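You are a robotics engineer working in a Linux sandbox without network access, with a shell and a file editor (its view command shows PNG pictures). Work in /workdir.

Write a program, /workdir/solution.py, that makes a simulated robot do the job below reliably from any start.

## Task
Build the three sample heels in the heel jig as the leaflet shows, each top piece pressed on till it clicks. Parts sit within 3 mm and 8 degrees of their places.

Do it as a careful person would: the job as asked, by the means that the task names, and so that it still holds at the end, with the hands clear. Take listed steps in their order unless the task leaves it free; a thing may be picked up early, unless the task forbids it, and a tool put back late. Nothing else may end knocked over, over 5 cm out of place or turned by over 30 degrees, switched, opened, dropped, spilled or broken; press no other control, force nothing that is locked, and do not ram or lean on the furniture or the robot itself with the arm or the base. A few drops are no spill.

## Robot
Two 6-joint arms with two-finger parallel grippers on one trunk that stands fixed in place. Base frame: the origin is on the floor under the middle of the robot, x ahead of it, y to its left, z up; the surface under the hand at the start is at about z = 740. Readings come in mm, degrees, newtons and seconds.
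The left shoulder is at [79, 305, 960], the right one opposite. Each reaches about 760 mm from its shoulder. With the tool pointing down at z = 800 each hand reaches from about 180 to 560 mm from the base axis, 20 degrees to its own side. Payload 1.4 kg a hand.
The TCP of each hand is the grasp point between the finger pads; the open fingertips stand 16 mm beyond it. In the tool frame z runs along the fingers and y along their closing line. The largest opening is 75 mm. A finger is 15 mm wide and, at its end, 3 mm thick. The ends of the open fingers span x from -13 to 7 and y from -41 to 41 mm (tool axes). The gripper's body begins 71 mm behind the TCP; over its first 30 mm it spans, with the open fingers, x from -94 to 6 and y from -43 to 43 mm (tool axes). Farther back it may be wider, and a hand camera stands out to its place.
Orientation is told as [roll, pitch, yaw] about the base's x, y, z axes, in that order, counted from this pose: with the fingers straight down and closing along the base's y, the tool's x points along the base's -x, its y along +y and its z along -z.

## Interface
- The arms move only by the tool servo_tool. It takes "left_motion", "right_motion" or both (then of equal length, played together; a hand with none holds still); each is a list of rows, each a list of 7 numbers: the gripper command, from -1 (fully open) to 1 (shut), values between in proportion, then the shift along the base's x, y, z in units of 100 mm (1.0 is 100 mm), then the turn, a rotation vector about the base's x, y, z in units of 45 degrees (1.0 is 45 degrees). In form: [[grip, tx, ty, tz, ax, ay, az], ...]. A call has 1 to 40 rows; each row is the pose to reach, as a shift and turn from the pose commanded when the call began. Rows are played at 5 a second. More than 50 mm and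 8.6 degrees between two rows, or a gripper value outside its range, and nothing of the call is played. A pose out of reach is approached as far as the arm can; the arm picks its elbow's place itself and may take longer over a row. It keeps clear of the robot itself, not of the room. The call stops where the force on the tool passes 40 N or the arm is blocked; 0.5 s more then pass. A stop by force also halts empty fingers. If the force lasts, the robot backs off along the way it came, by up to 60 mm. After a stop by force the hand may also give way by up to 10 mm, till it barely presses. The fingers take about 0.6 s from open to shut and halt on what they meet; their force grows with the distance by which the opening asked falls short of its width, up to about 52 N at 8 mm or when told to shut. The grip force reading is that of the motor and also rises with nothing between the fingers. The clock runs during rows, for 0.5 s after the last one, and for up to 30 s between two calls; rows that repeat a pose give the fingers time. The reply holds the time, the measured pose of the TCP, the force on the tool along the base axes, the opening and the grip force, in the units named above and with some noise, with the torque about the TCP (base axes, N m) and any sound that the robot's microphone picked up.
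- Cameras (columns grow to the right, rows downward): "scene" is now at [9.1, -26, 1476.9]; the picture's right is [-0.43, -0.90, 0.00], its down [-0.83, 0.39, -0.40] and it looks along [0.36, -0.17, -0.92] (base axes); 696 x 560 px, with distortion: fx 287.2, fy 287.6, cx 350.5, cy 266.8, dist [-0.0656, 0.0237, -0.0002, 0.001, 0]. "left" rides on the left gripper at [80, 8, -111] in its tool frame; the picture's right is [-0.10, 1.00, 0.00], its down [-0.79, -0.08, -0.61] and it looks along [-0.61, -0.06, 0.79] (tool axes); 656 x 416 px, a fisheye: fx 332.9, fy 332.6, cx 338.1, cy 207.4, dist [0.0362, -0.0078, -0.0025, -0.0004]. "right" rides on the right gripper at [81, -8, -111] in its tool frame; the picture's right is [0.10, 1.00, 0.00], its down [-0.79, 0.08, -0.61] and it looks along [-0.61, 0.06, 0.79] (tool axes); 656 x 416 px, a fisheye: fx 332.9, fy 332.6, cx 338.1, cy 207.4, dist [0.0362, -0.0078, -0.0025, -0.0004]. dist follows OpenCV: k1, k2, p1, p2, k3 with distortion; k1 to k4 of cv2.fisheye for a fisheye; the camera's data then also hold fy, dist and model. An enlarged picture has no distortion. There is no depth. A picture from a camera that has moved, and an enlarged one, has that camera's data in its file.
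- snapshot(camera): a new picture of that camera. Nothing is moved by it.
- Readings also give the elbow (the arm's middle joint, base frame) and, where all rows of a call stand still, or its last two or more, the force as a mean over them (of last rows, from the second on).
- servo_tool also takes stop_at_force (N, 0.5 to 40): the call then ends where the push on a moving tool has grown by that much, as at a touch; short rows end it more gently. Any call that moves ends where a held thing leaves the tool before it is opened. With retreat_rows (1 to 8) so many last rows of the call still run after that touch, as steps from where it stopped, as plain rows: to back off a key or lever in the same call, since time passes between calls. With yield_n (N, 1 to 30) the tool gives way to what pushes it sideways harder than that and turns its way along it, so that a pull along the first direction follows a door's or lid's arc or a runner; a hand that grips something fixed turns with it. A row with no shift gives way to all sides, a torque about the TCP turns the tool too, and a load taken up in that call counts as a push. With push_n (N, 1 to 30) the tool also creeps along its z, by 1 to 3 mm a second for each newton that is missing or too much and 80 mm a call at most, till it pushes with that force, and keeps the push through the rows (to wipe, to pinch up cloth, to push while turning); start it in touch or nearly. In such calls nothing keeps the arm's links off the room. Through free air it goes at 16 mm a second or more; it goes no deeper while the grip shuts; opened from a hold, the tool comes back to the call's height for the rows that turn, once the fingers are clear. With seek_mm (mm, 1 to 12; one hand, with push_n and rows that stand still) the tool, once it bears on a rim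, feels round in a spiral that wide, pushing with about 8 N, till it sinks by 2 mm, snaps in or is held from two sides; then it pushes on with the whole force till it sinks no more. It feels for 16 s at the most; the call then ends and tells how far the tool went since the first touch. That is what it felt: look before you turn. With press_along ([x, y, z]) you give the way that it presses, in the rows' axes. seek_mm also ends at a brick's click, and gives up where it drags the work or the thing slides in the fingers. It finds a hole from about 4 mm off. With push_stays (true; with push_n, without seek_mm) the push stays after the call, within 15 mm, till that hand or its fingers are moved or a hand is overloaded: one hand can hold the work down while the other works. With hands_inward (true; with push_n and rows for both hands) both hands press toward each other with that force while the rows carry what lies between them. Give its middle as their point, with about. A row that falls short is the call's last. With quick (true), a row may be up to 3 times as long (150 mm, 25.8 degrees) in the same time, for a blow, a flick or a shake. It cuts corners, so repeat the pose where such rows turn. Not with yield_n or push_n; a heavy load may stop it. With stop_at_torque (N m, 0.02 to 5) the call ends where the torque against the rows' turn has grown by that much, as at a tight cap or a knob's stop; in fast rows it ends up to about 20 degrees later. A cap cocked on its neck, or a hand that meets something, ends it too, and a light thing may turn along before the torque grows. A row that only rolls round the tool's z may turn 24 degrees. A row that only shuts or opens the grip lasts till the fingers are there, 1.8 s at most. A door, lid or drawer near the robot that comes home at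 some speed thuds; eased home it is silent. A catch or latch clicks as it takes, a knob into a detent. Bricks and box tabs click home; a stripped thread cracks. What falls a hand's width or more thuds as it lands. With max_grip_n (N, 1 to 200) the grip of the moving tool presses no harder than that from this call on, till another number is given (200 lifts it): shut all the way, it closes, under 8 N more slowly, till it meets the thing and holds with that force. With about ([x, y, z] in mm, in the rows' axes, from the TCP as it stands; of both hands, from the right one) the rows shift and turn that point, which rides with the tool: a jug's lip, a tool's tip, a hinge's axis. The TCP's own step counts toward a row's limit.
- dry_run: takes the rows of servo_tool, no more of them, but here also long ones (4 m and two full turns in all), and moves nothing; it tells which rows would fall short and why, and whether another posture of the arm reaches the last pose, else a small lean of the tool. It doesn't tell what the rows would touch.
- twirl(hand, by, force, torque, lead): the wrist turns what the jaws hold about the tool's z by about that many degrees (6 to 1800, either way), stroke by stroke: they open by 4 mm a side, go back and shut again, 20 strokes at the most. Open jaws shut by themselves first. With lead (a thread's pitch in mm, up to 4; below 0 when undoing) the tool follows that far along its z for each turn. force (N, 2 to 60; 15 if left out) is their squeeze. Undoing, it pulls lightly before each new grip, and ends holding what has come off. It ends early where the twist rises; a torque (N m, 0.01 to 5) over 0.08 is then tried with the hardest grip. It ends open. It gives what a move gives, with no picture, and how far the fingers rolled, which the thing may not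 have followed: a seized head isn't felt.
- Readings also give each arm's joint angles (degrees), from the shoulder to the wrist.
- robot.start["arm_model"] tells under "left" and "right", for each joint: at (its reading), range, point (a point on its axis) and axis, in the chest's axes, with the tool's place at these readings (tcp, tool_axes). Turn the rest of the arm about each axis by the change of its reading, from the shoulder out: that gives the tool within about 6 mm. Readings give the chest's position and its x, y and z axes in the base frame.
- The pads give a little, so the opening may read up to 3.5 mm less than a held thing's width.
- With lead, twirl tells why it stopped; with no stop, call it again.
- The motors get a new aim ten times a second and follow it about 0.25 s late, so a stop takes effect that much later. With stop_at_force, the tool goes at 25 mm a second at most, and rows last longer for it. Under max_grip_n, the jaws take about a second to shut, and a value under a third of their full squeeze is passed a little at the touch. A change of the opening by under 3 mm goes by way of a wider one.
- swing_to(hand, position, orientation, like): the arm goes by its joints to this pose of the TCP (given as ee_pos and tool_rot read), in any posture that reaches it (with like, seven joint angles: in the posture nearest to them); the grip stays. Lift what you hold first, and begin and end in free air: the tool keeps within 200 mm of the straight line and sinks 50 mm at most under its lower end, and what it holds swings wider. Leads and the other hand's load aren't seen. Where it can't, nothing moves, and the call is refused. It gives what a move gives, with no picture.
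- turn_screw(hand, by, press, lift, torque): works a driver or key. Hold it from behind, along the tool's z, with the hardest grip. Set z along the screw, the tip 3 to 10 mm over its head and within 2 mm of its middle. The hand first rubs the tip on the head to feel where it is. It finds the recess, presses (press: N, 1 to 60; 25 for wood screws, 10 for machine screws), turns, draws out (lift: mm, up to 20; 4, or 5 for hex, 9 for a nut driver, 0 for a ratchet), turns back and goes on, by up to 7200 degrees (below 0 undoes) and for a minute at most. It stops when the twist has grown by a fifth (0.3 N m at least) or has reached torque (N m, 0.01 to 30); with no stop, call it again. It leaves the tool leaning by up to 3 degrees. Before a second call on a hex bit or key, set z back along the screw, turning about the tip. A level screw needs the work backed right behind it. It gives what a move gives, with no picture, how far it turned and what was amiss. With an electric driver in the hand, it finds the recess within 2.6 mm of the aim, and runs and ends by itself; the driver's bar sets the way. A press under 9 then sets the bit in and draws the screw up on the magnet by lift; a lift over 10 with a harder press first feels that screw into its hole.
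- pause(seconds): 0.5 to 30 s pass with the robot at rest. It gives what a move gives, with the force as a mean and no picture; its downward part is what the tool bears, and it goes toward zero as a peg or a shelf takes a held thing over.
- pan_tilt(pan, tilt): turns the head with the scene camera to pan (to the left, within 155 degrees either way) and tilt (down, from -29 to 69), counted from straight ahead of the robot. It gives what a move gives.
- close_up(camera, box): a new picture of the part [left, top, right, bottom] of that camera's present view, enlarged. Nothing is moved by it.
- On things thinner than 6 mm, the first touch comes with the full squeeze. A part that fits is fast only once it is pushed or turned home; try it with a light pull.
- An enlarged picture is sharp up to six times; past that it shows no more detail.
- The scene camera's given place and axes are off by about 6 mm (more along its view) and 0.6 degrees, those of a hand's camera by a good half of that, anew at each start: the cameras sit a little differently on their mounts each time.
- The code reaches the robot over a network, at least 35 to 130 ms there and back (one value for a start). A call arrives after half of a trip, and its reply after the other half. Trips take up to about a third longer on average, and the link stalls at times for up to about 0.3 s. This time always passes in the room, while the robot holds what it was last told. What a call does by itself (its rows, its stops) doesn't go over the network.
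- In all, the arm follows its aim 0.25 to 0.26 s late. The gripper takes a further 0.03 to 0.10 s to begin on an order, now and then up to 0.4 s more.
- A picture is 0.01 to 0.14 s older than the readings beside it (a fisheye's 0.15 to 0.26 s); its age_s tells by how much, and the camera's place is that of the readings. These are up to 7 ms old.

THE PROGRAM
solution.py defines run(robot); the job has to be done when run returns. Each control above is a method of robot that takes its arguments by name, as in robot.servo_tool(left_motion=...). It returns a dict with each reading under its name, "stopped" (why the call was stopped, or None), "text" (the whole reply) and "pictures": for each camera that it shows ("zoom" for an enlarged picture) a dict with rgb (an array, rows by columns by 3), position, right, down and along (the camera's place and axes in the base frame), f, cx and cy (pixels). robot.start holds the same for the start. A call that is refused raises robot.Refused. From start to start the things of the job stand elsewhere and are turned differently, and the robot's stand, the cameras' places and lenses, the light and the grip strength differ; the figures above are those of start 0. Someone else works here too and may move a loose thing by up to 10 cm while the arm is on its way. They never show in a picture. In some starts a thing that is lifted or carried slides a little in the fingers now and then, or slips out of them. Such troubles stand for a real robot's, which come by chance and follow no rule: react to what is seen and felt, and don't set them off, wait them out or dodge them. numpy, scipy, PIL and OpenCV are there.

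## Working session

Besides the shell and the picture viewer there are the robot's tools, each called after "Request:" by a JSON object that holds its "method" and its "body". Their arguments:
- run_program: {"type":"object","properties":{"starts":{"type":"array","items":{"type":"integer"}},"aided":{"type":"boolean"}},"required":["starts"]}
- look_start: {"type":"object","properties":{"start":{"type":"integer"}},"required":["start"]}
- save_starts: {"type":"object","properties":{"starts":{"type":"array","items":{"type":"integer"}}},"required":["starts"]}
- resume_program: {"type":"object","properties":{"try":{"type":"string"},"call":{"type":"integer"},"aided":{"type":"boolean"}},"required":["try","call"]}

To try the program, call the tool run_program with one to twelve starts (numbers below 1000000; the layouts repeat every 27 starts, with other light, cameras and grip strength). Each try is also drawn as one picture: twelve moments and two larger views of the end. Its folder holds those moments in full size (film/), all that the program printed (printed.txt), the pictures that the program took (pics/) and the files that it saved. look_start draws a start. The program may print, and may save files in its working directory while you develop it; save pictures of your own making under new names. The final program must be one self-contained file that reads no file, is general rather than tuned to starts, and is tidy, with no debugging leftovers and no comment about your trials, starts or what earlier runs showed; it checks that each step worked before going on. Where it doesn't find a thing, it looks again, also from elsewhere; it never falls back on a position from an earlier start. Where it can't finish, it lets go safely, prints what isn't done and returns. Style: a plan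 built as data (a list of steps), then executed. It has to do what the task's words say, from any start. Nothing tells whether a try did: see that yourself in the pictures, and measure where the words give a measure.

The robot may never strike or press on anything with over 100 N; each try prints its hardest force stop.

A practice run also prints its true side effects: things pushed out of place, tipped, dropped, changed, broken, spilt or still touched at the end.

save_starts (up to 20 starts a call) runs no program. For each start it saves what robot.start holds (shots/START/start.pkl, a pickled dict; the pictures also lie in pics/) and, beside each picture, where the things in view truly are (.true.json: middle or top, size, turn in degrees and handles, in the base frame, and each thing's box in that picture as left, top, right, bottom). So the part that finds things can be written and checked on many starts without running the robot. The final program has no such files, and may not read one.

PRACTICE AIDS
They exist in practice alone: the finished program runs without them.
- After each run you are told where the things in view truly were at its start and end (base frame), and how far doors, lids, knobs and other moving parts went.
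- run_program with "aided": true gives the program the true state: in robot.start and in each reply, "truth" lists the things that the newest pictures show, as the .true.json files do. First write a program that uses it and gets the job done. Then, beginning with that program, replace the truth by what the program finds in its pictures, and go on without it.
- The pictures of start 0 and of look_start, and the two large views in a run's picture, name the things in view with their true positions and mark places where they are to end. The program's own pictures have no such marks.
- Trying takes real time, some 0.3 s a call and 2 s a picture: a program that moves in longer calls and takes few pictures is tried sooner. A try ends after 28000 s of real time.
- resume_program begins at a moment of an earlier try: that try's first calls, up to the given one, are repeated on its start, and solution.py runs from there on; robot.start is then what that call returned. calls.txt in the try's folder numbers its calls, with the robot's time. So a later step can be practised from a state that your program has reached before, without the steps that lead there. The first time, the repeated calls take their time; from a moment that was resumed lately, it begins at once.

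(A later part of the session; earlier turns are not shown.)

View /tmp/s.png

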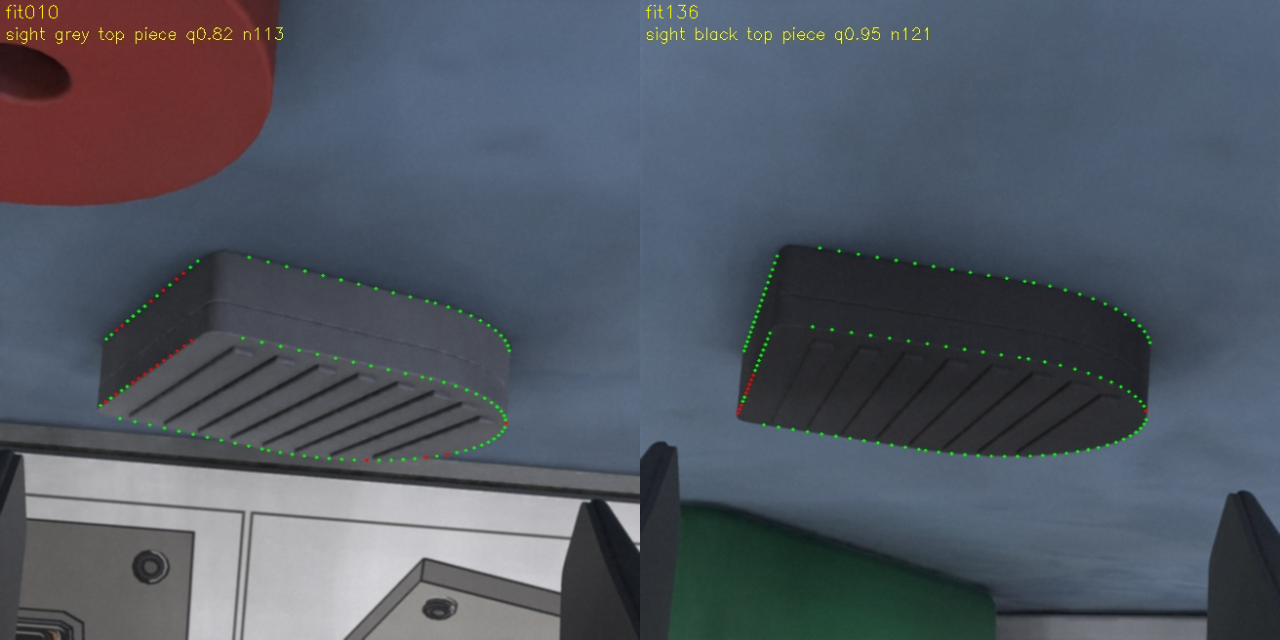

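```bash
cd /workdir/dev; ls; wc -l src/*; cat src/10_base.py src/15_dev.py src/20_models.py
```

```text
__pycache__
base0.py
build.py
cal0.py
cal1.py
cal2.py
cal3.py
cal4.py
cal5.py
cal6.py
cal7.py
cal8.py
cam0.py
ctx.sh
ed.py
kin.py
lib.py
plot.py
sheet.py
src
stat1.py
t_plan.py
t_survey.py
x_caps.py
x_joint.py
x_noise.py
x_plate.py
x_survey.py
  125 src/10_base.py
   16 src/15_dev.py
  175 src/20_models.py
  247 src/30_vision.py
   31 src/35_leaflet.py
  239 src/40_arm.py
  140 src/50_bench.py
  135 src/60_routes.py
  349 src/70_job.py
 1457 total
"""Builds the three sample heels in the heel jig, as the leaflet shows.

The head camera finds the jig and the parts. The hand cameras then steer every grasp and every
insertion: a model of the edges in view is fitted to each picture, which tells where the hand truly
is. A part that cannot go into the jig in one grasp is first put down, turned, on a free spot.

Lengths are in mm and angles in degrees. A pose is a 4 x 4 matrix.
"""
from collections import namedtuple
from contextlib import suppress
from dataclasses import dataclass
from functools import cache
from itertools import product

import cv2
import numpy as np
from scipy.spatial import ConvexHull
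from scipy.spatial.transform import Rotation
import os, pickle, time  #dev
np.set_printoptions(precision=2, suppress=True, linewidth=200)  #dev

TABLE = 740.0
PLATE = TABLE + 6.0
SIDES = ('left', 'right')


class Trouble(Exception):
    """A step did not work; it may be tried again."""


# ---------------------------------------------------------------------------------------- poses

def pose(shift=(0, 0, 0), turn=(0, 0, 0)):
    """The pose with this shift and this rotation vector."""
    matrix = np.eye(4)
    matrix[:3, :3] = cv2.Rodrigues(np.radians(np.array(turn, float)))[0]
    matrix[:3, 3] = shift
    return matrix


def lying(x, y, yaw, z=0.0):
    return pose((x, y, z), (0, 0, yaw))


def raised(matrix, height):
    return pose((0, 0, height)) @ matrix


def inverse(matrix):
    return np.linalg.inv(matrix)


def moved(matrix, points):
    return np.asarray(points) @ matrix[:3, :3].T + matrix[:3, 3]


def turn_of(matrix):
    return np.degrees(Rotation.from_matrix(matrix[:3, :3]).as_rotvec())


def yaw_of(matrix):
    return np.degrees(np.arctan2(matrix[1, 0], matrix[0, 0]))


def tilt_of(matrix):
    return np.degrees(np.arccos(np.clip(matrix[2, 2], -1, 1)))


def length(vectors):
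    return np.linalg.norm(vectors, axis=-1)


def unit(vectors):
    return vectors / (length(vectors)[..., None] + 1e-12)


FINGERS_DOWN = np.diag([-1.0, 1.0, -1.0, 1.0])


def hand_pose(position, yaw, lean):
    """A hand with its closing line level and its fingers leaning forward from straight down."""
    return pose(position, (0, 0, yaw)) @ pose(turn=(0, -lean, 0)) @ FINGERS_DOWN


# ----------------------------------------------------------------------------------- kinematics

ARM_FOOT = {'left': np.array([60.0, 300.0, 960.0]), 'right': np.array([60.0, -300.0, 960.0])}
SHOULDER, UPPER_ARM, FOREARM, WRIST = 20.0, 264.0, 252.2, 74.0
FLANGE_TO_TCP = np.array([44.0, 0.0, 166.3])
JOINTS_LOW = np.array([-125.0, -80.0, 16.0, -74.0, -88.0, -118.0])
JOINTS_HIGH = np.array([125.0, 115.0, 160.0, 101.8, 88.0, 118.0])


def joints_for(side, hands):
    """The six joint angles for each hand pose; out of reach, the elbow's angle is zero."""
    axes = hands[..., :3, :3]
    wrist = hands[..., :3, 3] - axes @ FLANGE_TO_TCP - ARM_FOOT[side]
    azimuth = np.arctan2(wrist[..., 1], wrist[..., 0])
    outward = np.stack([np.cos(azimuth), np.sin(azimuth), 0 * azimuth], -1)
    across = np.cross([0, 0, 1.0], outward)
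    sideways = (axes[..., 2] * across).sum(-1)
    link = unit(axes[..., 2] - sideways[..., None] * across)
    knuckle = wrist - WRIST * link
    out, up = (knuckle * outward).sum(-1) - SHOULDER, knuckle[..., 2]
    span = np.hypot(out, up)
    first = np.arccos(np.clip((UPPER_ARM**2 + span**2 - FOREARM**2) / (2 * UPPER_ARM * span), -1, 1))
    second = np.arccos(np.clip((FOREARM**2 + span**2 - UPPER_ARM**2) / (2 * FOREARM * span), -1, 1))
    rise = np.arctan2(up, out)
    dip = np.arctan2(link[..., 2], (link * outward).sum(-1))
    hinge = np.cross(link, across)
    spin = np.arctan2((axes[..., 1] * hinge).sum(-1), -(axes[..., 0] * hinge).sum(-1))
    return np.degrees(np.stack([azimuth, np.pi / 2 - rise - first, first + second, rise - second - dip,
                                np.arcsin(np.clip(sideways, -1, 1)), spin], -1))


def hand_at(side, joints):
    chain = pose(ARM_FOOT[side], (0, 0, joints[0])) @ pose((SHOULDER, 0, 0), (0, joints[1], 0))
    chain = chain @ pose((0, 0, UPPER_ARM), (0, joints[2], 0)) @ pose((0, 0, FOREARM), (0, joints[3], 0))
    chain = chain @ pose((0, 0, WRIST), (-joints[4], 0, 0)) @ pose(turn=(0, 0, joints[5]))
    return chain @ pose(FLANGE_TO_TCP)


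def joint_room(joints):
    """How far the joint nearest to its limit is from it."""
    return np.minimum(joints - JOINTS_LOW, JOINTS_HIGH - joints).min(-1)
#dev{
DEV = {'n': 0, 'tag': '', 'draw': True, 'log': [], 'dir': '.'}
def dev_draw(picture, sketch, found):
    if not DEV['draw']: return
    if not hasattr(picture, 'dev'):
        DEV['n'] += 1; picture.dev = np.ascontiguousarray(picture.image[:, :, ::-1].clip(0, 255).astype(np.uint8)); picture.dev_n = DEV['n']; picture.dev_k = 0
    im = picture.dev
    if sketch is not None:
        for u, h in zip(sketch.pixels + sketch.rates @ (found.values - sketch.values), sketch.hits):
            cv2.circle(im, tuple((u * 16).round().astype(int).tolist()), 18, (0, 255, 0) if h else (0, 0, 255), -1, cv2.LINE_AA, 4)
    cv2.putText(im, '%s q%.2f n%d' % (DEV['tag'], found.quality, found.count), (5, 40 + 20 * picture.dev_k), 0, .55, (0, 255, 255), 1); picture.dev_k += 1
    cv2.imwrite('%s/fit%03d.jpg' % (DEV['dir'], picture.dev_n), im)
def note(*a):
    line = ' '.join('%.2f' % x if isinstance(x, float) else str(x) for x in a)
    with open(DEV['dir'] + '/notes.txt', 'a') as f: f.write('[%d] %s\n' % (DEV['n'], line))
#dev}
# --------------------------------------------------------------------------------------- shapes

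Edges = namedtuple('Edges', 'points tangents weights printed')


def edges_of(points, tangents, weights=1.0, printed=False):
    """Points on edges. A printed edge is dark on its left, seen from above."""
    count = len(points)
    return Edges(np.array(points, float), unit(np.broadcast_to(tangents, (count, 3)).astype(float)),
                 np.broadcast_to(weights, count), np.full(count, printed))


def joined(pieces):
    return Edges(*(np.concatenate(column) for column in zip(*pieces)))


def stroke(start, end, spacing=2.0, weights=1.0, printed=False):
    start, end = np.array(start, float), np.array(end, float)
    count = max(2, int(length(end - start) / spacing))
    shares = (np.arange(count)[:, None] + 0.5) / count
    return edges_of(start + shares * (end - start), end - start, weights, printed)


def arc(centre, radius, angles, weights=1.0):
    cos, sin = np.cos(np.radians(angles)), np.sin(np.radians(angles))
    return edges_of(centre + radius * np.c_[cos, sin, 0 * cos], np.c_[-sin, cos, 0 * cos], weights)


def solid(points):
    """The faces of the convex body round these points, as rows of outward normal and offset."""
    return np.unique(ConvexHull(points).equations.round(4), axis=0)


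def column(outline, bottom, top):
    return np.vstack([outline + (0, 0, bottom), outline + (0, 0, top)])


def behind(faces, eye, points, margin):
    """Which points the convex body, grown by the margin, hides from the eye."""
    start = faces[:, :3] @ eye + faces[:, 3] - margin
    end = points @ faces[:, :3].T + faces[:, 3] - margin
    crossing = start / (start - end + 1e-12)
    enters = np.where(start > 0, crossing, 0).max(1)
    leaves = np.where(end > 0, crossing, 1).min(1)
    return ~((start > 0) & (end > 0)).any(1) & (enters < leaves)


PIN_PLACES, PIN_RADIUS, PIN_CHAMFER, HOLE_RADIUS = (-9.0, 9.0), 3.0, 1.25, 3.5


class Form:
    """A heel part. Its origin is at the bottom, midway between the pins; x points to the round end."""

    def __init__(self, name, colour, size, height, pins=0.0, holes=False):
        self.name, self.colour, self.height, self.pins, self.holes = name, colour, height, pins, holes
        self.top = max(height, pins)
        self.radius = 28.0 - 1.805 * size
        self.back = 24.0 - 0.72 * size
        self.hub = 8.0 - 0.615 * size
        self.bevel = 1.1 if pins else 0.12
        narrow, start = self.radius - 1.5, 3.0 - self.back
        flank = narrow + 1.5 * 3.0 / (self.back + self.hub)
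        self.rim = joined([arc((self.hub, 0, 0), self.radius, np.linspace(-90, 90, 37)),
                           stroke((self.hub, self.radius, 0), (start, flank, 0)),
                           stroke((-self.back, narrow - 3, 0), (-self.back, 3 - narrow, 0)),
                           stroke((start, -flank, 0), (self.hub, -self.radius, 0))])
        corners = [(-self.back + inset, side * (narrow - 1.5 + inset), 0) for side in (-1, 1) for inset in (0, 1.5)]
        self.outline = np.vstack([self.rim.points[:37:3], corners])
        self.corners = column(self.outline, 0, height)
        self.faces = solid(self.outline[:, :2])
        self.solids = [(solid(self.corners), -0.3 - 0.6 * self.bevel)]
        for x in PIN_PLACES if pins else ():
            ring = arc((x, 0, 0), PIN_RADIUS, np.arange(0, 360, 30)).points
            self.solids.append((solid(column(ring, height, pins - PIN_CHAMFER)), -0.3))

    def distance(self, points):
        """How far the points, seen from above, lie outside the outline."""
        return (points[..., :2] @ self.faces[:, :2].T + self.faces[:, 2]).max(-1)

    def edges(self, eye):
        points, tangents = self.rim.points, self.rim.tangents
        outward = np.cross(tangents, (0, 0, 1))
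        ahead = ((eye - points) * outward).sum(1)
        sight = unit(np.c_[ahead, np.full(len(ahead), eye[2] - self.height)])
        facing = sight[:, 0] > 0.15
        normal = np.where(ahead[:, None] > 0, np.sqrt(0.5), sight[:, ::-1] * (1, -1))
        rounding = self.bevel * (normal - 1)
        upper = points + outward * rounding[:, :1] + np.outer(self.height + rounding[:, 1], (0, 0, 1))
        upper_weights = np.where(ahead < 0, 1.0, facing * (0.2 if self.pins else 0.6))
        pieces = [edges_of(upper, tangents, upper_weights), edges_of(points, tangents, 1.0 * facing)]
        for x in PIN_PLACES:
            if self.holes:
                pieces.append(arc((x, 0, self.height), HOLE_RADIUS, np.arange(0, 360, 24)))
            elif self.pins:
                towards = np.degrees(np.arctan2(eye[1], eye[0] - x))
                for foot in arc((x, 0, 0), PIN_RADIUS, towards + np.array([-90, 90])).points:
                    pieces.append(stroke(foot + (0, 0, self.height + 1), foot + (0, 0, self.pins - 2)))
                pieces.append(arc((x, 0, self.height), PIN_RADIUS, towards + np.linspace(-60, 60, 5)))
                pieces.append(arc((x, 0, self.pins), PIN_RADIUS - PIN_CHAMFER, towards + np.array([150, 180, 210])))
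        return joined(pieces)


# The straight edges of the letters of LOW, MEDIUM and HIGH on the jig: from x, y to x, y.
LETTERING = np.array([
    (-35.3, 104.47, -46.0, 104.47), (-44.0, 102.3, -35.5, 102.3), (-46.62, 103.9, -46.62, 96.4),
    (-44.79, 96.5, -44.79, 101.7), (-35.4, 81.32, -46.0, 78.58), (-43.5, 77.26, -35.5, 79.02),
    (-35.4, 74.89, -43.5, 76.68), (-45.9, 75.52, -38.2, 73.73), (-38.2, 73.2, -45.9, 71.38),
    (-42.9, 70.23, -35.5, 71.91), (-35.6, 67.88, -43.4, 69.57), (-46.0, 68.29, -35.4, 65.52),
    (-37.5, 22.6, -43.8, 22.6), (-43.7, 21.35, -39.4, 21.35), (-39.4, 16.01, -43.7, 16.01),
    (-43.8, 14.74, -37.4, 14.74), (-37.4, 13.05, -43.8, 13.05), (-36.78, 7.7, -36.78, 12.4),
    (-44.47, 12.5, -44.47, 7.4), (-39.96, 8.2, -39.96, 10.9), (-37.96, 11.0, -37.96, 7.8),
    (-41.14, 10.8, -41.14, 7.9), (-43.3, 7.5, -43.3, 10.7), (-37.4, 5.21, -43.8, 5.21),
    (-42.8, 3.76, -38.8, 3.76), (-44.47, 4.6, -44.47, 2.2), (-36.78, 1.6, -36.78, 4.5),
    (-37.6, -2.98, -43.7, -2.98), (-43.6, -4.43, -37.7, -4.43), (-37.5, -6.26, -41.3, -6.26),
    (-42.0, -7.7, -37.6, -7.7), (-37.6, -11.52, -41.4, -11.52), (-41.7, -12.98, -37.5, -12.98),
    (-37.5, -14.53, -43.8, -14.53), (-43.7, -15.77, -39.1, -15.77), (-39.3, -21.11, -43.7, -21.11),
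    (-43.8, -22.37, -37.4, -22.37), (-35.4, -64.73, -46.0, -64.73), (-46.0, -67.06, -42.1, -67.06),
    (-38.7, -67.06, -35.5, -67.06), (-41.48, -67.8, -41.48, -71.5), (-39.61, -71.8, -39.61, -68.0),
    (-35.5, -72.48, -39.0, -72.48), (-42.4, -72.48, -46.0, -72.48), (-46.1, -74.76, -35.5, -74.76),
    (-35.5, -77.27, -46.1, -77.27), (-45.9, -79.62, -35.3, -79.62), (-40.44, -92.6, -40.44, -88.8),
    (-44.2, -93.24, -41.1, -93.24), (-35.4, -95.68, -46.0, -95.68), (-46.0, -98.04, -42.4, -98.04),
    (-39.0, -98.04, -35.4, -98.04), (-39.61, -102.6, -39.61, -98.8), (-41.48, -98.9, -41.48, -102.8),
    (-35.4, -103.43, -38.8, -103.43), (-42.1, -103.43, -45.9, -103.43), (-46.1, -105.75, -35.4, -105.75)])


class JigForm:
    """The jig. Its origin is the middle of the plate's top; x points the way the round ends do."""
    half = np.array([52.4, 144.7])
    height, pins = 5.0, 0.0
    outline = np.array([(1, 1, 0), (1, -1, 0), (-1, -1, 0), (-1, 1, 0)]) * (*half, 0)
    corners = column(outline, TABLE - PLATE, 0)
    solids = []

    def distance(self, points):
        return (np.abs(points[..., :2]) - self.half).max(-1)

    def edges(self, eye):
        x, y = self.half
        pieces = [stroke((a, b, 0), (c, d, 0), 1.5, 0.7, True) for a, b, c, d in LETTERING]
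        pieces.append(stroke((x, 3 - y, 0), (x, y - 3, 0), 3.0))
        pieces += [stroke((x - 3, side * y, 0), (3 - x, side * y, 0), 3.0)
                   for side in (-1, 1) if side * eye[1] < y - 10]
        return joined(pieces)


class Fingers:
    """The fingers at one opening, in the tool frame."""
    # Each slice: its z, its least and greatest x, and the finger's thickness there.
    slices = [(16, -6.7, 4.0, 3.0), (2.1, -20.0, 4.3, 5.3), (-14, -34.5, 4.7, 8.0), (-60, -76.0, 6.0, 30.0)]

    def __init__(self, gap):
        self.gap = gap
        self.rings = np.array([[[(x, side * (gap / 2 + y), z) for x in (low, high) for y in (0, thick)]
                                for z, low, high, thick in self.slices] for side in (-1, 1)])
        self.solids = []

    def screen(self):
        """The same fingers as something that hides what lies behind them."""
        self.solids = [(solid(finger[first:last].reshape(-1, 3)), 1.5)
                       for finger in self.rings for first, last in ((0, 3), (2, 4))]
        return self

    def edges(self, eye):
        pieces = []
        for side in (-1, 1):
            line = np.array([(4, 0, 16), (-6.7, 0, 16), (-20, 0.14, 2.1), (-43.5, 1.7, -24),
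                             (4, 2.97, 16), (4.68, 8.0, -14)])
            line = (line + (0, self.gap / 2, 0)) * (1, side, 1)
            for a, b in ((0, 1), (1, 2), (2, 3), (4, 5)):
                trim = 0.12 * (line[b] - line[a])
                pieces.append(stroke(line[a] + trim, line[b] - trim, 1.5))
        return joined(pieces)


JIG = JigForm()
```

```bash
cd /workdir/dev; cat src/35_leaflet.py src/40_arm.py
```

```text
# -------------------------------------------------------------------------------------- leaflet

LOW_SEAT = Form('low heel seat', 'black', 0, 14.05, pins=36.0)
MEDIUM_SEAT = Form('medium heel seat', 'grey', 0, 14.05, pins=44.0)
HIGH_SEAT = Form('high heel seat', 'orange', 0, 14.05, pins=52.0)
LARGE = Form('large lift', 'tan', 1, 7.7, holes=True)
MIDDLING = Form('middling lift', 'brown', 2, 7.7, holes=True)
SMALL = Form('small lift', 'cream', 3, 7.7, holes=True)
TINY = Form('tiny lift', 'red', 4, 7.7, holes=True)
BLACK_TOP = Form('black top piece', 'black', 3, 8.85)
GREY_TOP = Form('grey top piece', 'grey', 4, 8.85)
ORANGE_TOP = Form('orange top piece', 'orange', 5, 8.85)

POCKETS = {'LOW': (2.0, 85.0), 'MEDIUM': (2.0, 0.0), 'HIGH': (2.0, -85.0)}
POCKET_FLOOR, RIM, LAYER = 2.0, 4.8, 8.0

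Step = namedtuple('Step', 'action form pocket')
BUILDING = [
    Step('seat', LOW_SEAT, 'LOW'), Step('seat', MEDIUM_SEAT, 'MEDIUM'), Step('seat', HIGH_SEAT, 'HIGH'),
    Step('thread', LARGE, 'LOW'), Step('thread', LARGE, 'MEDIUM'), Step('thread', LARGE, 'HIGH'),
    Step('thread', MIDDLING, 'LOW'), Step('thread', MIDDLING, 'MEDIUM'), Step('thread', MIDDLING, 'HIGH'),
    Step('thread', SMALL, 'MEDIUM'), Step('thread', SMALL, 'HIGH'),
    Step('thread', TINY, 'HIGH'),
    Step('cap', BLACK_TOP, 'LOW'), Step('cap', GREY_TOP, 'MEDIUM'), Step('cap', ORANGE_TOP, 'HIGH'),
]
# First of all, parts that the heels would shut in are fetched out from behind the jig.
PLAN = [Step('fetch', None, None)] + BUILDING


def pocket_of(form):
    return next(step.pocket for step in BUILDING if step.form is form)
# ----------------------------------------------------------------------------------------- arms

WIDEST = 75.0
SLACK = np.array([0.25, 0.9, 0.4, 0.35, 0.3, 0.43])
FINE_JOINTS = np.eye(6)[:, [1, 3, 4]]
SWING = np.array([0, 0, 0, 0, 1.5, 0])
# The joints' stiffness, in N mm of work for a degree of motion, for each degree of lead.
STIFFNESS = np.array([80, 80, 80, 10, 10, 10]) * 1000 * np.radians(1)**2
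STILL = np.array([0.03, 0.03, 0.04, 0.08, 0.08, 0.2])
# How far a hand may be from where it is believed to be: x, y, z and three turns.
UNSEEN_DOUBT = np.array([14.0, 14.0, 8.0, 4.0, 4.0, 4.0])
FAR_DOUBT = np.array([14.0, 14.0, 6.0, 2.0, 2.0, 2.0])
TRAVEL_DOUBT = np.array([5.0, 5.0, 3.0, 1.0, 1.0, 1.0])
NUDGE_DOUBT = np.array([2.0, 2.0, 2.0, 0.7, 0.7, 0.7])


def line(start, goal, stride, turn_stride=5.0):
    """Poses on the straight way from the start (left out) to the goal."""
    shift, turn = goal[:3, 3] - start[:3, 3], turn_of(goal @ inverse(start))
    count = int(max(1, np.ceil(length(shift) / stride), np.ceil(length(turn) / turn_stride)))
    poses = [pose(turn=turn * n / count) @ start for n in range(1, count + 1)]
    for n, between in enumerate(poses, 1):
        between[:3, 3] = start[:3, 3] + shift * n / count
    return poses


def hand_balls(side, gap):
    """Balls (x, y, z, radius in the tool frame) that stand for the hand and the wrist."""
    rings = Fingers(gap).rings
    levels = [rings[:, n] + share * (rings[:, n + 1] - rings[:, n])
              for n in range(3) for share in (0, 0.33, 0.67)]
    fingers = np.concatenate(levels).reshape(-1, 3)
    body = [(x, y, z, 12) for x in (-82, -44, -6) for y in (-33, 0, 33) for z in (-80, -105)]
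    camera = (80, 8 if side == 'left' else -8, -111, 21)
    return np.vstack([np.c_[fingers, np.zeros(len(fingers))], body, camera,
                      (35, 0, -115, 20), (-44, 0, -135, 33), (-44, 0, -175, 38)])


class Arm:
    """One arm: it knows its true pose as the camera last told it, and leads its sticky joints."""

    def __init__(self, robot, side):
        self.robot, self.side = robot, side
        self.read(robot.pause(seconds=0.5))
        self.aim = self.goal = self.reading
        self.lens = Picture(robot.snapshot(camera=side)['pictures'][side])
        self.stated_mount = self.mount = inverse(self.reading) @ self.lens.pose
        self.correction, self.doubt, self.memory = np.zeros(6), UNSEEN_DOUBT, []
        self.opening, self.load = WIDEST, None
        self.parked = self.measured = self.clicked = False

    def read(self, reply):
        self.reading = pose(reply[f'{self.side}_ee_pos'])
        self.reading[:3, :3] = Rotation.from_euler('xyz', reply[f'{self.side}_tool_rot'], degrees=True).as_matrix()
        self.reading = self.reading @ FINGERS_DOWN
        self.gap = reply[f'{self.side}_finger_gap']
        self.force = np.array(reply[f'{self.side}_ft_force'])
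        self.reply = reply

    def twist(self, position, correction):
        outward = position - ARM_FOOT[self.side]
        return moved(lying(0, 0, np.degrees(np.arctan2(outward[1], outward[0]))), correction[3:])

    def true_pose(self, change=0.0):
        correction = self.correction + change
        true = pose(turn=self.twist(self.reading[:3, 3], correction)) @ self.reading
        true[:3, 3] = self.reading[:3, 3] + correction[:3]
        return true

    def as_read(self, true):
        position = true[:3, 3] - self.correction[:3]
        reading = pose(turn=-self.twist(position, self.correction)) @ true
        reading[:3, 3] = position
        return reading

    def correct(self, change):
        self.correction, self.doubt = self.correction + change, NUDGE_DOUBT
        self.memory.append((self.true_pose(), self.correction))

    def recall(self, goal):
        """Takes up the correction that was found at poses like this one."""
        if self.memory:
            unlike = np.array([length((goal - hand)[:3, 3]) / 150 + length(turn_of(goal @ inverse(hand))) / 60
                               for hand, _ in self.memory])
            self.correction = np.average([found for _, found in self.memory], 0, (unlike + 0.2)**-4)
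            self.doubt = np.minimum(TRAVEL_DOUBT * (1 + unlike.min()), FAR_DOUBT)

    def forget(self):
        self.memory, self.doubt = [], FAR_DOUBT if self.measured else UNSEEN_DOUBT
        self.correction = self.correction * (0, 0, 1, 1, 1, 1)

    def camera(self, change=0.0):
        """Takes the base frame into the hand camera's."""
        return inverse(self.true_pose(change) @ self.mount)

    def load_pose(self):
        return self.true_pose() @ self.load.pose

    def holds(self):
        return self.opening == 0 and self.gap > 15

    def look(self, points=None, margin=15):
        """A picture of the whole view, or an enlarged one of these points of the base frame."""
        if points is None:
            picture = Picture(self.robot.snapshot(camera=self.side)['pictures'][self.side])
        else:
            box = self.lens.box(moved(self.camera(), points), margin)
            picture = Picture(self.robot.close_up(camera=self.side, box=box)['pictures']['zoom'])
        self.reading = picture.pose @ inverse(self.stated_mount)
        picture.pose = inverse(self.camera())
        return picture

    def screens(self):
        """What hides things from the hand camera: the fingers and their load."""
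        seen = inverse(self.mount)
        hiding = [(Fingers(self.gap).screen(), seen)]
        return hiding + ([(self.load.form, seen @ self.load.pose)] if self.load else [])

    def measure_mount(self):
        """Finds from the fingers' edges where the camera truly sits on the hand."""
        fingers = Fingers(self.gap)
        picture = self.look(moved(self.true_pose(), fingers.rings[:, :3].reshape(-1, 3)), 25)
        found = fit(picture, lambda x: [(fingers, inverse(self.mount) @ pose(x[:3], x[3:]))],
                    (3, 3, 3, 0.35, 0.35, 0.35))
        note('mount', self.side, found.values, found.quality)  #dev
        if found.quality > 0.6:
            self.mount, self.measured = inverse(pose(found.values[:3], found.values[3:])) @ self.mount, True

    def play(self, aims):
        """Sends the commanded pose through these poses."""
        poses = [self.aim]
        for aim in aims:
            poses += line(poses[-1], aim, 48, 8.3)
        grip = 1 - 2 * self.opening / WIDEST
        for first in range(1, len(poses), 40):
            chunk = poses[first:first + 40]
            rows = [[grip, *((aim - self.aim)[:3, 3] / 100), *(turn_of(aim @ inverse(self.aim)) / 45)] for aim in chunk]
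            self.read(self.robot.servo_tool(**{f'{self.side}_motion': np.array(rows).tolist()}))
            self.aim, self.parked = chunk[-1], False
            self.clicked |= any(sound in self.reply.get('heard', '') for sound in ('snap', 'click'))
            extra = [l for l in self.reply['text'].splitlines() if not l.startswith(('left_', 'right_', 't:', 'chest', 'head pan')) and 'allow a turn' not in l and 'stops so far' not in l]  #dev
            if extra or self.reply['stopped']: note('  TEXT', extra, repr(self.reply.get('heard')))  #dev
            if self.reply['stopped'] or 'out of reach' in self.reply['text']:
                self.aim = self.reading
                raise Trouble(f'the {self.side} arm was stopped ({self.reply["stopped"] or "out of reach"})')

    def drive(self, path, touching=False):
        """Takes the joints through these angles; each is led by what its friction takes."""
        first = joints = joints_for(self.side, self.reading)
        heading, aims = np.zeros(6), []
        for wanted in path:
            going = np.abs(wanted - joints) > STILL
            heading = np.where(going, np.sign(wanted - joints), heading)
            joints = np.where(going, wanted, joints)
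            aims.append(hand_at(self.side, np.clip(joints + heading * SLACK, JOINTS_LOW, JOINTS_HIGH)))
        self.play(aims + aims[-1:])
        surprise = np.abs(heading) * (joints - joints_for(self.side, self.reading))
        note('  move', (self.reading - hand_at(self.side, path[-1]))[:3, 3], turn_of(self.reading @ inverse(hand_at(self.side, path[-1]))), 'F', self.force, 'sur', surprise, 'dq', joints - first)  #dev
        if not touching:
            trust = np.where(np.abs(joints - first) > 1.5, 0.5, 0.15)
            self.aim = hand_at(self.side, joints_for(self.side, self.aim) - trust * np.clip(surprise, -1.5, 1.5))

    def follow(self, path):
        self.drive([joints_for(self.side, self.as_read(true)) for true in path])

    def move(self, *goals):
        self.goal = goals[-1]
        self.follow([hand for start, goal in zip((self.true_pose(), *goals), goals) for hand in line(start, goal, 12)])

    def travel(self, goal, floor):
        """Goes to a far pose, keeping the hand above floor(points); if stopped, once more by way of home."""
        self.goal = goal
        self.recall(goal)
        try:
            self.follow(self.way(goal, floor))
        except Trouble:
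            if self.reply['stopped']:
                raise
            for stop in (hand_pose(ARM_FOOT[self.side] + (300, 0, -30), 0, 0), goal):
                self.follow(self.way(stop, floor))

    def way(self, goal, floor):
        """Straight up, then across by the joints, then straight down."""
        balls = hand_balls(self.side, WIDEST)
        if self.load:
            balls = np.vstack([balls, np.pad(moved(self.load.pose, self.load.form.outline), ((0, 0), (0, 1)))])

        def shortfall(hand):
            points = moved(hand, balls[:, :3])
            return max(0.0, (floor(points, balls[:, 3]) + balls[:, 3] - points[:, 2]).max())

        start = self.true_pose()
        ends = np.array([joints_for(self.side, raised(hand, shortfall(hand))) for hand in (start, goal)])
        count = int(max(np.abs(ends[1] - ends[0]).max() / 5, length((goal - start)[:3, 3]) / 30)) + 2
        path = [hand_at(self.side, joints) for joints in np.linspace(*ends, count)]
        for hand in path:
            hand[0, 3] = min(hand[0, 3], max(start[0, 3], goal[0, 3], 520))
        steps = np.arange(count)
        lifts = (np.array([shortfall(hand) for hand in path]) - 12 * np.abs(steps[:, None] - steps)).max(1)
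        path = [raised(hand, lift) for hand, lift in zip(path, lifts)]
        return line(start, path[0], 15) + path + line(path[-1], goal, 15)

    def rates(self, joints, point):
        """How far this point of the hand moves for a degree of each joint."""
        places = [moved(hand_at(self.side, joints + step), point) for step in 0.01 * np.eye(6)]
        return 100 * (np.array(places) - moved(hand_at(self.side, joints), point)).T

    def lower(self, point, target, run_up=0.0, touching=False):
        """Brings a point of the hand straight down to the target, turning three joints only.

        The joints stick and slip in short moves, so with a run-up each of the three starts afresh
        from the same side, and the others stand still.
        """
        joints, start = joints_for(self.side, self.reading), moved(self.true_pose(), point)
        offset = moved(self.reading, point) - start
        top = max(start[2], target[2] + run_up)
        stops = [(*start[:2], top)] + [(*target[:2], top)] * 3 if run_up else []
        heights = np.linspace(top, target[2], 2 + int((top - target[2]) / 3.5))[1:]
        path = []
        for stop in stops + [(*target[:2], height) for height in heights]:
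            for _ in range(3):
                miss = stop + offset - moved(hand_at(self.side, joints), point)
                joints = joints + FINE_JOINTS @ np.linalg.solve(self.rates(joints, point) @ FINE_JOINTS, miss)
            path.append(joints - SWING * (run_up > 0 and len(path) in (1, 2)))
        self.drive(path, touching)

    def press(self, force):
        """Leads the soft joints so far that the load bears straight down with this force."""
        joints = joints_for(self.side, self.reading)
        lead = -force * self.rates(joints, self.load.pose[:3, 3])[2] / STIFFNESS
        lead = lead + np.clip(3 * lead, -SLACK, SLACK)
        before = self.reading  #dev
        self.play([hand_at(self.side, aim) for aim in np.linspace(joints_for(self.side, self.aim), joints + lead, 4)[[1, 2, 3, 3]]])
        note('  press', force, lead, (self.reading @ self.load.pose - before @ self.load.pose)[:3, 3], turn_of(self.reading @ inverse(before)), 'dq', joints_for(self.side, self.reading) - joints, 'F', self.force)  #dev

    def grip(self, opening):
        self.opening = min(opening, WIDEST)
        self.play([self.aim] * 3)
        note('  grip', opening, self.gap, self.reply[self.side + '_grip_force'])  #dev
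```

```bash
cd /workdir/dev; cat src/50_bench.py src/60_routes.py
```

```text
# ---------------------------------------------------------------------------------------- bench

AREA_LOW, AREA_HIGH = np.array([120, -730]), np.array([900, 730])
TILES = [((x0, y0), (x1, y1)) for x0, x1 in ((140, 490), (410, 830))
         for y0, y1 in ((-710, -180), (-265, 265), (180, 710))]
# The robot's own mounting plate (its front, half width and top) and the radius of its shoulders.
STAND_FRONT, STAND_HALF, STAND_TOP, SHOULDER_RADIUS = 164.0, 440.0, 848.0, 64.0


@dataclass(eq=False)
class Part:
    """A part and its pose: in the base frame when loose, in the tool's when held, else in the jig's."""
    form: Form
    pose: np.ndarray
    doubt: float = 1.0


def rectangle(low, high, z):
    return np.array([(x, y, z) for x in (low[0], high[0]) for y in (low[1], high[1])], float)


class Bench:
    """What is known of the table: the jig, its stacks, the loose parts and the room between them."""

    def __init__(self):
        self.jig, self.loose = None, []
        self.stacks = {pocket: [] for pocket in POCKETS}
        self.bare = self.far_from_fixtures = None

    def built(self, but=None):
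        return [Part(part.form, self.jig @ part.pose)
                for pocket, stack in self.stacks.items() if pocket != but for part in stack]

    def around(self, *gone):
        """All that stands on the table but these parts."""
        return [Part(JIG, self.jig), *self.built(), *(part for part in self.loose if part not in gone)]

    def finished(self):
        """The parts as they will stand in the end."""
        future = Bench()
        future.jig = self.jig
        for _, form, pocket in BUILDING:
            future.stacks[pocket].append(Part(form, future.place_for(pocket)))
        return future.built()

    def missing(self):
        """The forms whose whereabouts are not known."""
        forms = [step.form for step in BUILDING]
        for part in self.built() + self.loose:
            forms.remove(part.form)
        return forms

    def place_for(self, pocket):
        """Where the next part of this pocket goes, in the jig's frame."""
        stack = self.stacks[pocket]
        if not stack:
            return lying(*POCKETS[pocket], 0, POCKET_FLOOR)
        return raised(stack[0].pose, stack[0].form.height + LAYER * (len(stack) - 1))

    def shadows(self):
        """Convex bodies round the jig and what stands in it."""
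        bodies = [moved(self.jig, JIG.corners * (1.04, 1.02, 1))]
        return bodies + [moved(part.pose, column(1.1 * part.form.outline, 0, part.form.top)) for part in self.built()]

    def find_jig(self, overview, zoom):
        view = TopView(overview, AREA_LOW, AREA_HIGH)
        covered = (view.seen & ~view.table).astype(np.float32)
        score = cv2.blur(covered, (250, 90)) - 1.5 * cv2.blur(covered, (340, 160))
        score[~view.seen] = -9
        spot = AREA_LOW + np.unravel_index(cv2.blur(score + 0.5 * cv2.blur(covered, (250, 90)), (9, 9)).argmax(), score.shape)
        _, rough = view.match(covered - view.table, JIG.corners + (0, 0, PLATE), spot, range(-30, 31, 2), 25)
        quality, jig = refined(zoom(rectangle(spot - (100, 190), spot + (100, 190), PLATE)), JIG, raised(rough, PLATE))
        note('jig', jig[:2, 3], yaw_of(jig), quality)  #dev
        if quality < 0.55:
            raise Trouble('the jig was not found')
        self.jig = jig
        self.map_table(view)

    def map_table(self, view):
        """Notes how far each point is inside the table's edge, and how far from the leaflet and the bin."""
        _, labels, stats, _ = cv2.connectedComponentsWithStats(view.table.astype(np.uint8), connectivity=4)
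        cells = cv2.findNonZero((labels == 1 + stats[1:, cv2.CC_STAT_AREA].argmax()).astype(np.uint8))
        top = cv2.fillConvexPoly(np.zeros(labels.shape, np.uint8), cv2.convexHull(cells), 1)
        others = top & ~view.table & ~view.shadow(self.shadows()[0], AREA_LOW, labels.shape)
        others[:int(self.jig[0, 3] - AREA_LOW[0])] = 0
        fixtures = cv2.morphologyEx(others, cv2.MORPH_OPEN, np.ones((45, 95), np.uint8))
        self.far_from_fixtures = cv2.distanceTransform(1 - fixtures, cv2.DIST_L2, 5)
        self.bare = cv2.distanceTransform(top & ~fixtures, cv2.DIST_L2, 5)

    def find_parts(self, pictures, doubt):
        """Adds to the loose parts the missing ones, each where it shows best."""
        seen = []
        for picture, (low, high) in pictures:
            view = TopView(picture, np.subtract(low, 30), np.add(high, 30), self.shadows())
            for form in dict.fromkeys(self.missing()):
                for score, place in view.sightings(form):
                    if self.lookup(self.bare, place[:3, 3]) > 10:
                        quality, place = refined(picture, form, place)
                        seen.append((score * quality, Part(form, place, doubt)))
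        for score, part in sorted(seen, key=lambda entry: -entry[0]):
            apart = all(length((part.pose - other.pose)[:2, 3]) > 28 + 2 * doubt for other in self.loose)
            if score > 0.38 and apart and part.form in self.missing():
                self.loose.append(part)
                note('part', part.form.name, part.pose[:2, 3], yaw_of(part.pose), score)  #dev

    @staticmethod
    def lookup(table, points):
        cells = np.clip(points[..., :2] - AREA_LOW, 0, np.subtract(table.shape, 1)).astype(int)
        return table[cells[..., 0], cells[..., 1]]

    @staticmethod
    def from_stand(points):
        return np.maximum(points[..., 0] - STAND_FRONT, np.abs(points[..., 1]) - STAND_HALF)

    def clearance(self, points, radii, things):
        """The least room between these balls and the things, the jig, the fixtures and the robot."""
        heights = points[..., 2]
        shoulders = np.hypot(points[..., 0] - ARM_FOOT['left'][0], np.abs(points[..., 1]) - ARM_FOOT['left'][1])
        robot = np.minimum(np.maximum(self.from_stand(points), heights - STAND_TOP), shoulders - SHOULDER_RADIUS)
        room = [radii + np.minimum(0.1 * (robot - radii), 1) + np.maximum(0.7 * (robot - radii - 15), 0) + 0.5,
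                np.where(radii > 0, heights - TABLE, 99),
                self.lookup(self.far_from_fixtures, points) + 0.4 * np.maximum(heights - TABLE - 60, 0) - 8]
        for thing in things:
            local = moved(inverse(thing.pose), points)
            room.append(np.maximum(thing.form.distance(local), local[..., 2] - thing.form.height))
            if thing.form.pins:
                beside = length(np.maximum(np.abs(local[..., :2]) - (PIN_PLACES[1], 0), 0)) - PIN_RADIUS
                room.append(np.maximum(beside, local[..., 2] - thing.form.pins))
        return (np.min(room, 0) - radii).min(-1)

    def floor(self, points, radii):
        """The height that a travelling hand keeps above, at each of these points."""
        over_stand = self.from_stand(points) - radii < 20
        if self.jig is None:
            return np.where(over_stand, STAND_TOP + 35, TABLE + 110)
        tallest_loose = TABLE + max([part.form.top for part in self.loose], default=10)
        tallest_built = max([part.pose[2, 3] + part.form.top for part in self.built()], default=PLATE + JIG.height)
        over_jig = JIG.distance(moved(inverse(self.jig), points)) - radii < 30
        level = np.where(over_jig, max(tallest_built, tallest_loose), tallest_loose) + 24
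        return np.where(over_stand, STAND_TOP + 35, level)
# --------------------------------------------------------------------------------------- routes

Grasp = namedtuple('Grasp', 'pose width opening cost')
Route = namedtuple('Route', 'cost side grasp spot')
LEANS = (-25, -12, 0, 10, 18, 25, 30, 35, 40, 45, 49)
# The hand's yaw against the part's, with what a grasp that is askew or lengthwise costs.
TURNS = {quarter + skew: abs(skew) * 0.5 + (quarter % 180 != 0)
         for quarter in (0, 90, 180, 270) for skew in (0, -12, 12, -24, 24)}
SPOTS = np.array([(x, y, TABLE) for x in range(280, 600, 30) for y in range(-555, 560, 30)])
SPOT_YAWS = np.arange(-180, 180, 15)
PAD = np.array([-1.0, 0.0, 13.0])
# Two hand poses are much the same if their entries differ by less than this.
ALIKE = np.array([[0.1, 0.1, 0.1, 50], [0.1, 0.1, 0.1, 50], [0.1, 0.1, 0.1, 130], [1, 1, 1, 1]])
REGRASP_COST, DETOUR_COST, FAILURE_COST, RISKY, BLOCKED = 25.0, 90.0, 45.0, 110.0, 1e4


@cache
def grasp_for(form, turn, lean):
    """The hand's pose in the part's frame.

    A seat is held high enough to clear its pocket's rim. A hand that leans far holds the near half.
    """
    frame = lying(form.hub - 4, 0, turn) @ pose((-0.6 * max(lean - 40, 0), 0, 0))
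    rim = moved(inverse(frame), np.vstack([form.rim.points, form.outline]))
    between = rim[np.abs(rim[:, 0]) < 8, 1]
    hand = hand_pose((0, 0, 0), 0, lean)
    lowest = moved(hand, Fingers(0).rings[0, 0])[:, 2].min()
    hand[:3, 3] = -moved(hand, PAD)[0], (between.max() + between.min()) / 2, (6.8 if form.pins else 1.3) - lowest
    width = np.ptp(between)
    cost = TURNS[turn] + 0.15 * abs(lean - 10) + 0.6 * max(lean - 33, -lean, 0) + max(width - 60, 0)
    return Grasp(frame @ hand, width, min(width + 16, WIDEST), cost)


def cheapest(routes):
    return min(filter(None, routes), key=lambda route: route.cost, default=None)


class Router:
    """Chooses the arm and the grasp for a part, and a spot to put it down on if it needs a new grasp."""

    def __init__(self, bench):
        self.bench, self.failures = bench, {side: [] for side in SIDES}

    def strain(self, side, hands):
        """What it costs the arm to reach each of these poses, and to hover over it."""
        room = np.minimum(*(joint_room(joints_for(side, raised(hands, lift))) for lift in (0, 45)))
        failures = sum((np.abs(hands - failed) < ALIKE).all((-1, -2)) for failed in self.failures[side])
        return np.where(room > 4, 0.025 * np.maximum(32 - room, 0)**2 + 4 * np.maximum(11 - room, 0), BLOCKED) \
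            + FAILURE_COST * failures

    def crowding(self, side, hands, opening, things):
        """What it costs to stand with the open hand so near to other things."""
        balls = hand_balls(side, opening)
        points = np.swapaxes(hands[..., :3, :3] @ balls[:, :3].T, -1, -2) + hands[..., None, :3, 3]
        room = self.bench.clearance(points, balls[:, 3], things)
        return np.where(room > 1, 0.3 * np.maximum(12 - room, 0)**2, BLOCKED)

    def holds(self, form, place, turns, things):
        """The arms and grasps that can hold the form at this place, as routes."""
        routes = []
        for side, turn, lean in product(SIDES, turns, LEANS):
            grasp = grasp_for(form, turn, lean)
            cost = grasp.cost + self.strain(side, place @ grasp.pose)
            if cost < BLOCKED:
                cost += self.crowding(side, place @ grasp.pose, grasp.opening, things)
                routes += [Route(cost, side, grasp, None)] if cost < BLOCKED else []
        return sorted(routes, key=lambda route: route.cost)

    def finishes(self, form, pocket, *gone):
        """The arms and grasps that can set the form into its pocket, once these loose parts are gone."""
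        things = [part for part in self.bench.loose if part not in gone] + self.bench.built(but=pocket)
        return self.holds(form, self.bench.jig @ self.bench.place_for(pocket), (0,), things)

    def free_places(self, things):
        room = self.bench.clearance(SPOTS[:, None], np.zeros(1), things)
        room = np.minimum(room, self.bench.lookup(self.bench.bare, SPOTS))
        spots = SPOTS[room >= min(85, np.sort(room)[-30])]
        return np.array([lying(x, y, yaw, z) for x, y, z in spots for yaw in SPOT_YAWS])

    def detour(self, starts, finishes, things):
        """The cheapest of these starts, with a spot from which one of the finishes can take the part."""
        if not starts:
            return None
        places = self.free_places(things)
        midway = DETOUR_COST + 0.1 * length(places[:, :2, 3] - (360, 0))
        legs = [np.array([route.cost + self.strain(route.side, places @ route.grasp.pose) for route in routes])
                .reshape(-1, len(places)) for routes in (starts, finishes)]

        def totals():
            return legs[0].min(0) + np.vstack([legs[1], midway]).min(0)

        chosen = np.argsort(totals())[:400]
        for costs, route in zip([*legs[0], *legs[1]], starts + finishes):
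            open_to = chosen[costs[chosen] < BLOCKED]
            costs[open_to] += self.crowding(route.side, places[open_to] @ route.grasp.pose, route.grasp.opening, things)
        best = chosen[totals()[chosen].argmin()]
        route = starts[legs[0][:, best].argmin()]._replace(cost=totals()[best] + REGRASP_COST, spot=places[best])
        return route if route.cost < BLOCKED else None

    def route(self, part, pocket, direct=True, without=None):
        """The next move for this part on its way to the pocket, or None."""
        things = self.bench.around(part, without)
        starts = self.holds(part.form, part.pose, TURNS, things)
        finishes = self.finishes(part.form, pocket, part, without)
        if direct and not finishes:
            return None
        best = cheapest(start._replace(cost=start.cost + finish.cost - start.grasp.cost)
                        for start, finish in product(starts, finishes)
                        if direct and start.side == finish.side and start.grasp is finish.grasp)
        if best and best.cost < REGRASP_COST + 10:
            return best
        return cheapest([best, self.detour(starts[:12], finishes, things + ([] if direct else self.bench.finished()))])

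    def next_move(self, parts, pocket, direct=True):
        """The best move for one of these parts, else for a part that is in its way: the part and its route."""
        moves = [(part, self.route(part, pocket, direct)) for part in parts]
        moves = [move for move in moves if move[1]]
        if min((route.cost for _, route in moves), default=BLOCKED) > RISKY:
            ends = np.array([self.bench.jig @ self.bench.place_for(pocket)] + [part.pose for part in parts])[:, :2, 3]
            near = [other for other in self.bench.loose if length(ends - other.pose[:2, 3]).min() < 180]
            for part, other in product(parts, near):
                freed = other is not part and self.route(part, pocket, direct, without=other)
                aside = freed and freed.cost < RISKY and self.route(other, pocket_of(other.form), direct=False)
                if aside:
                    moves.append((other, aside._replace(cost=aside.cost + freed.cost)))
        return min(moves, key=lambda move: move[1].cost, default=(None, None))

    def shut_in(self):
        """The loose parts that will be much harder to take once the heels stand in the jig."""
        def least_cost(part, things):
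            return min([route.cost for route in self.holds(part.form, part.pose, TURNS, things)], default=BLOCKED)

        jig = [Part(JIG, self.bench.jig)]
        return [part for part in self.bench.loose
                if least_cost(part, jig + self.bench.finished()) > least_cost(part, jig) + 22]
```

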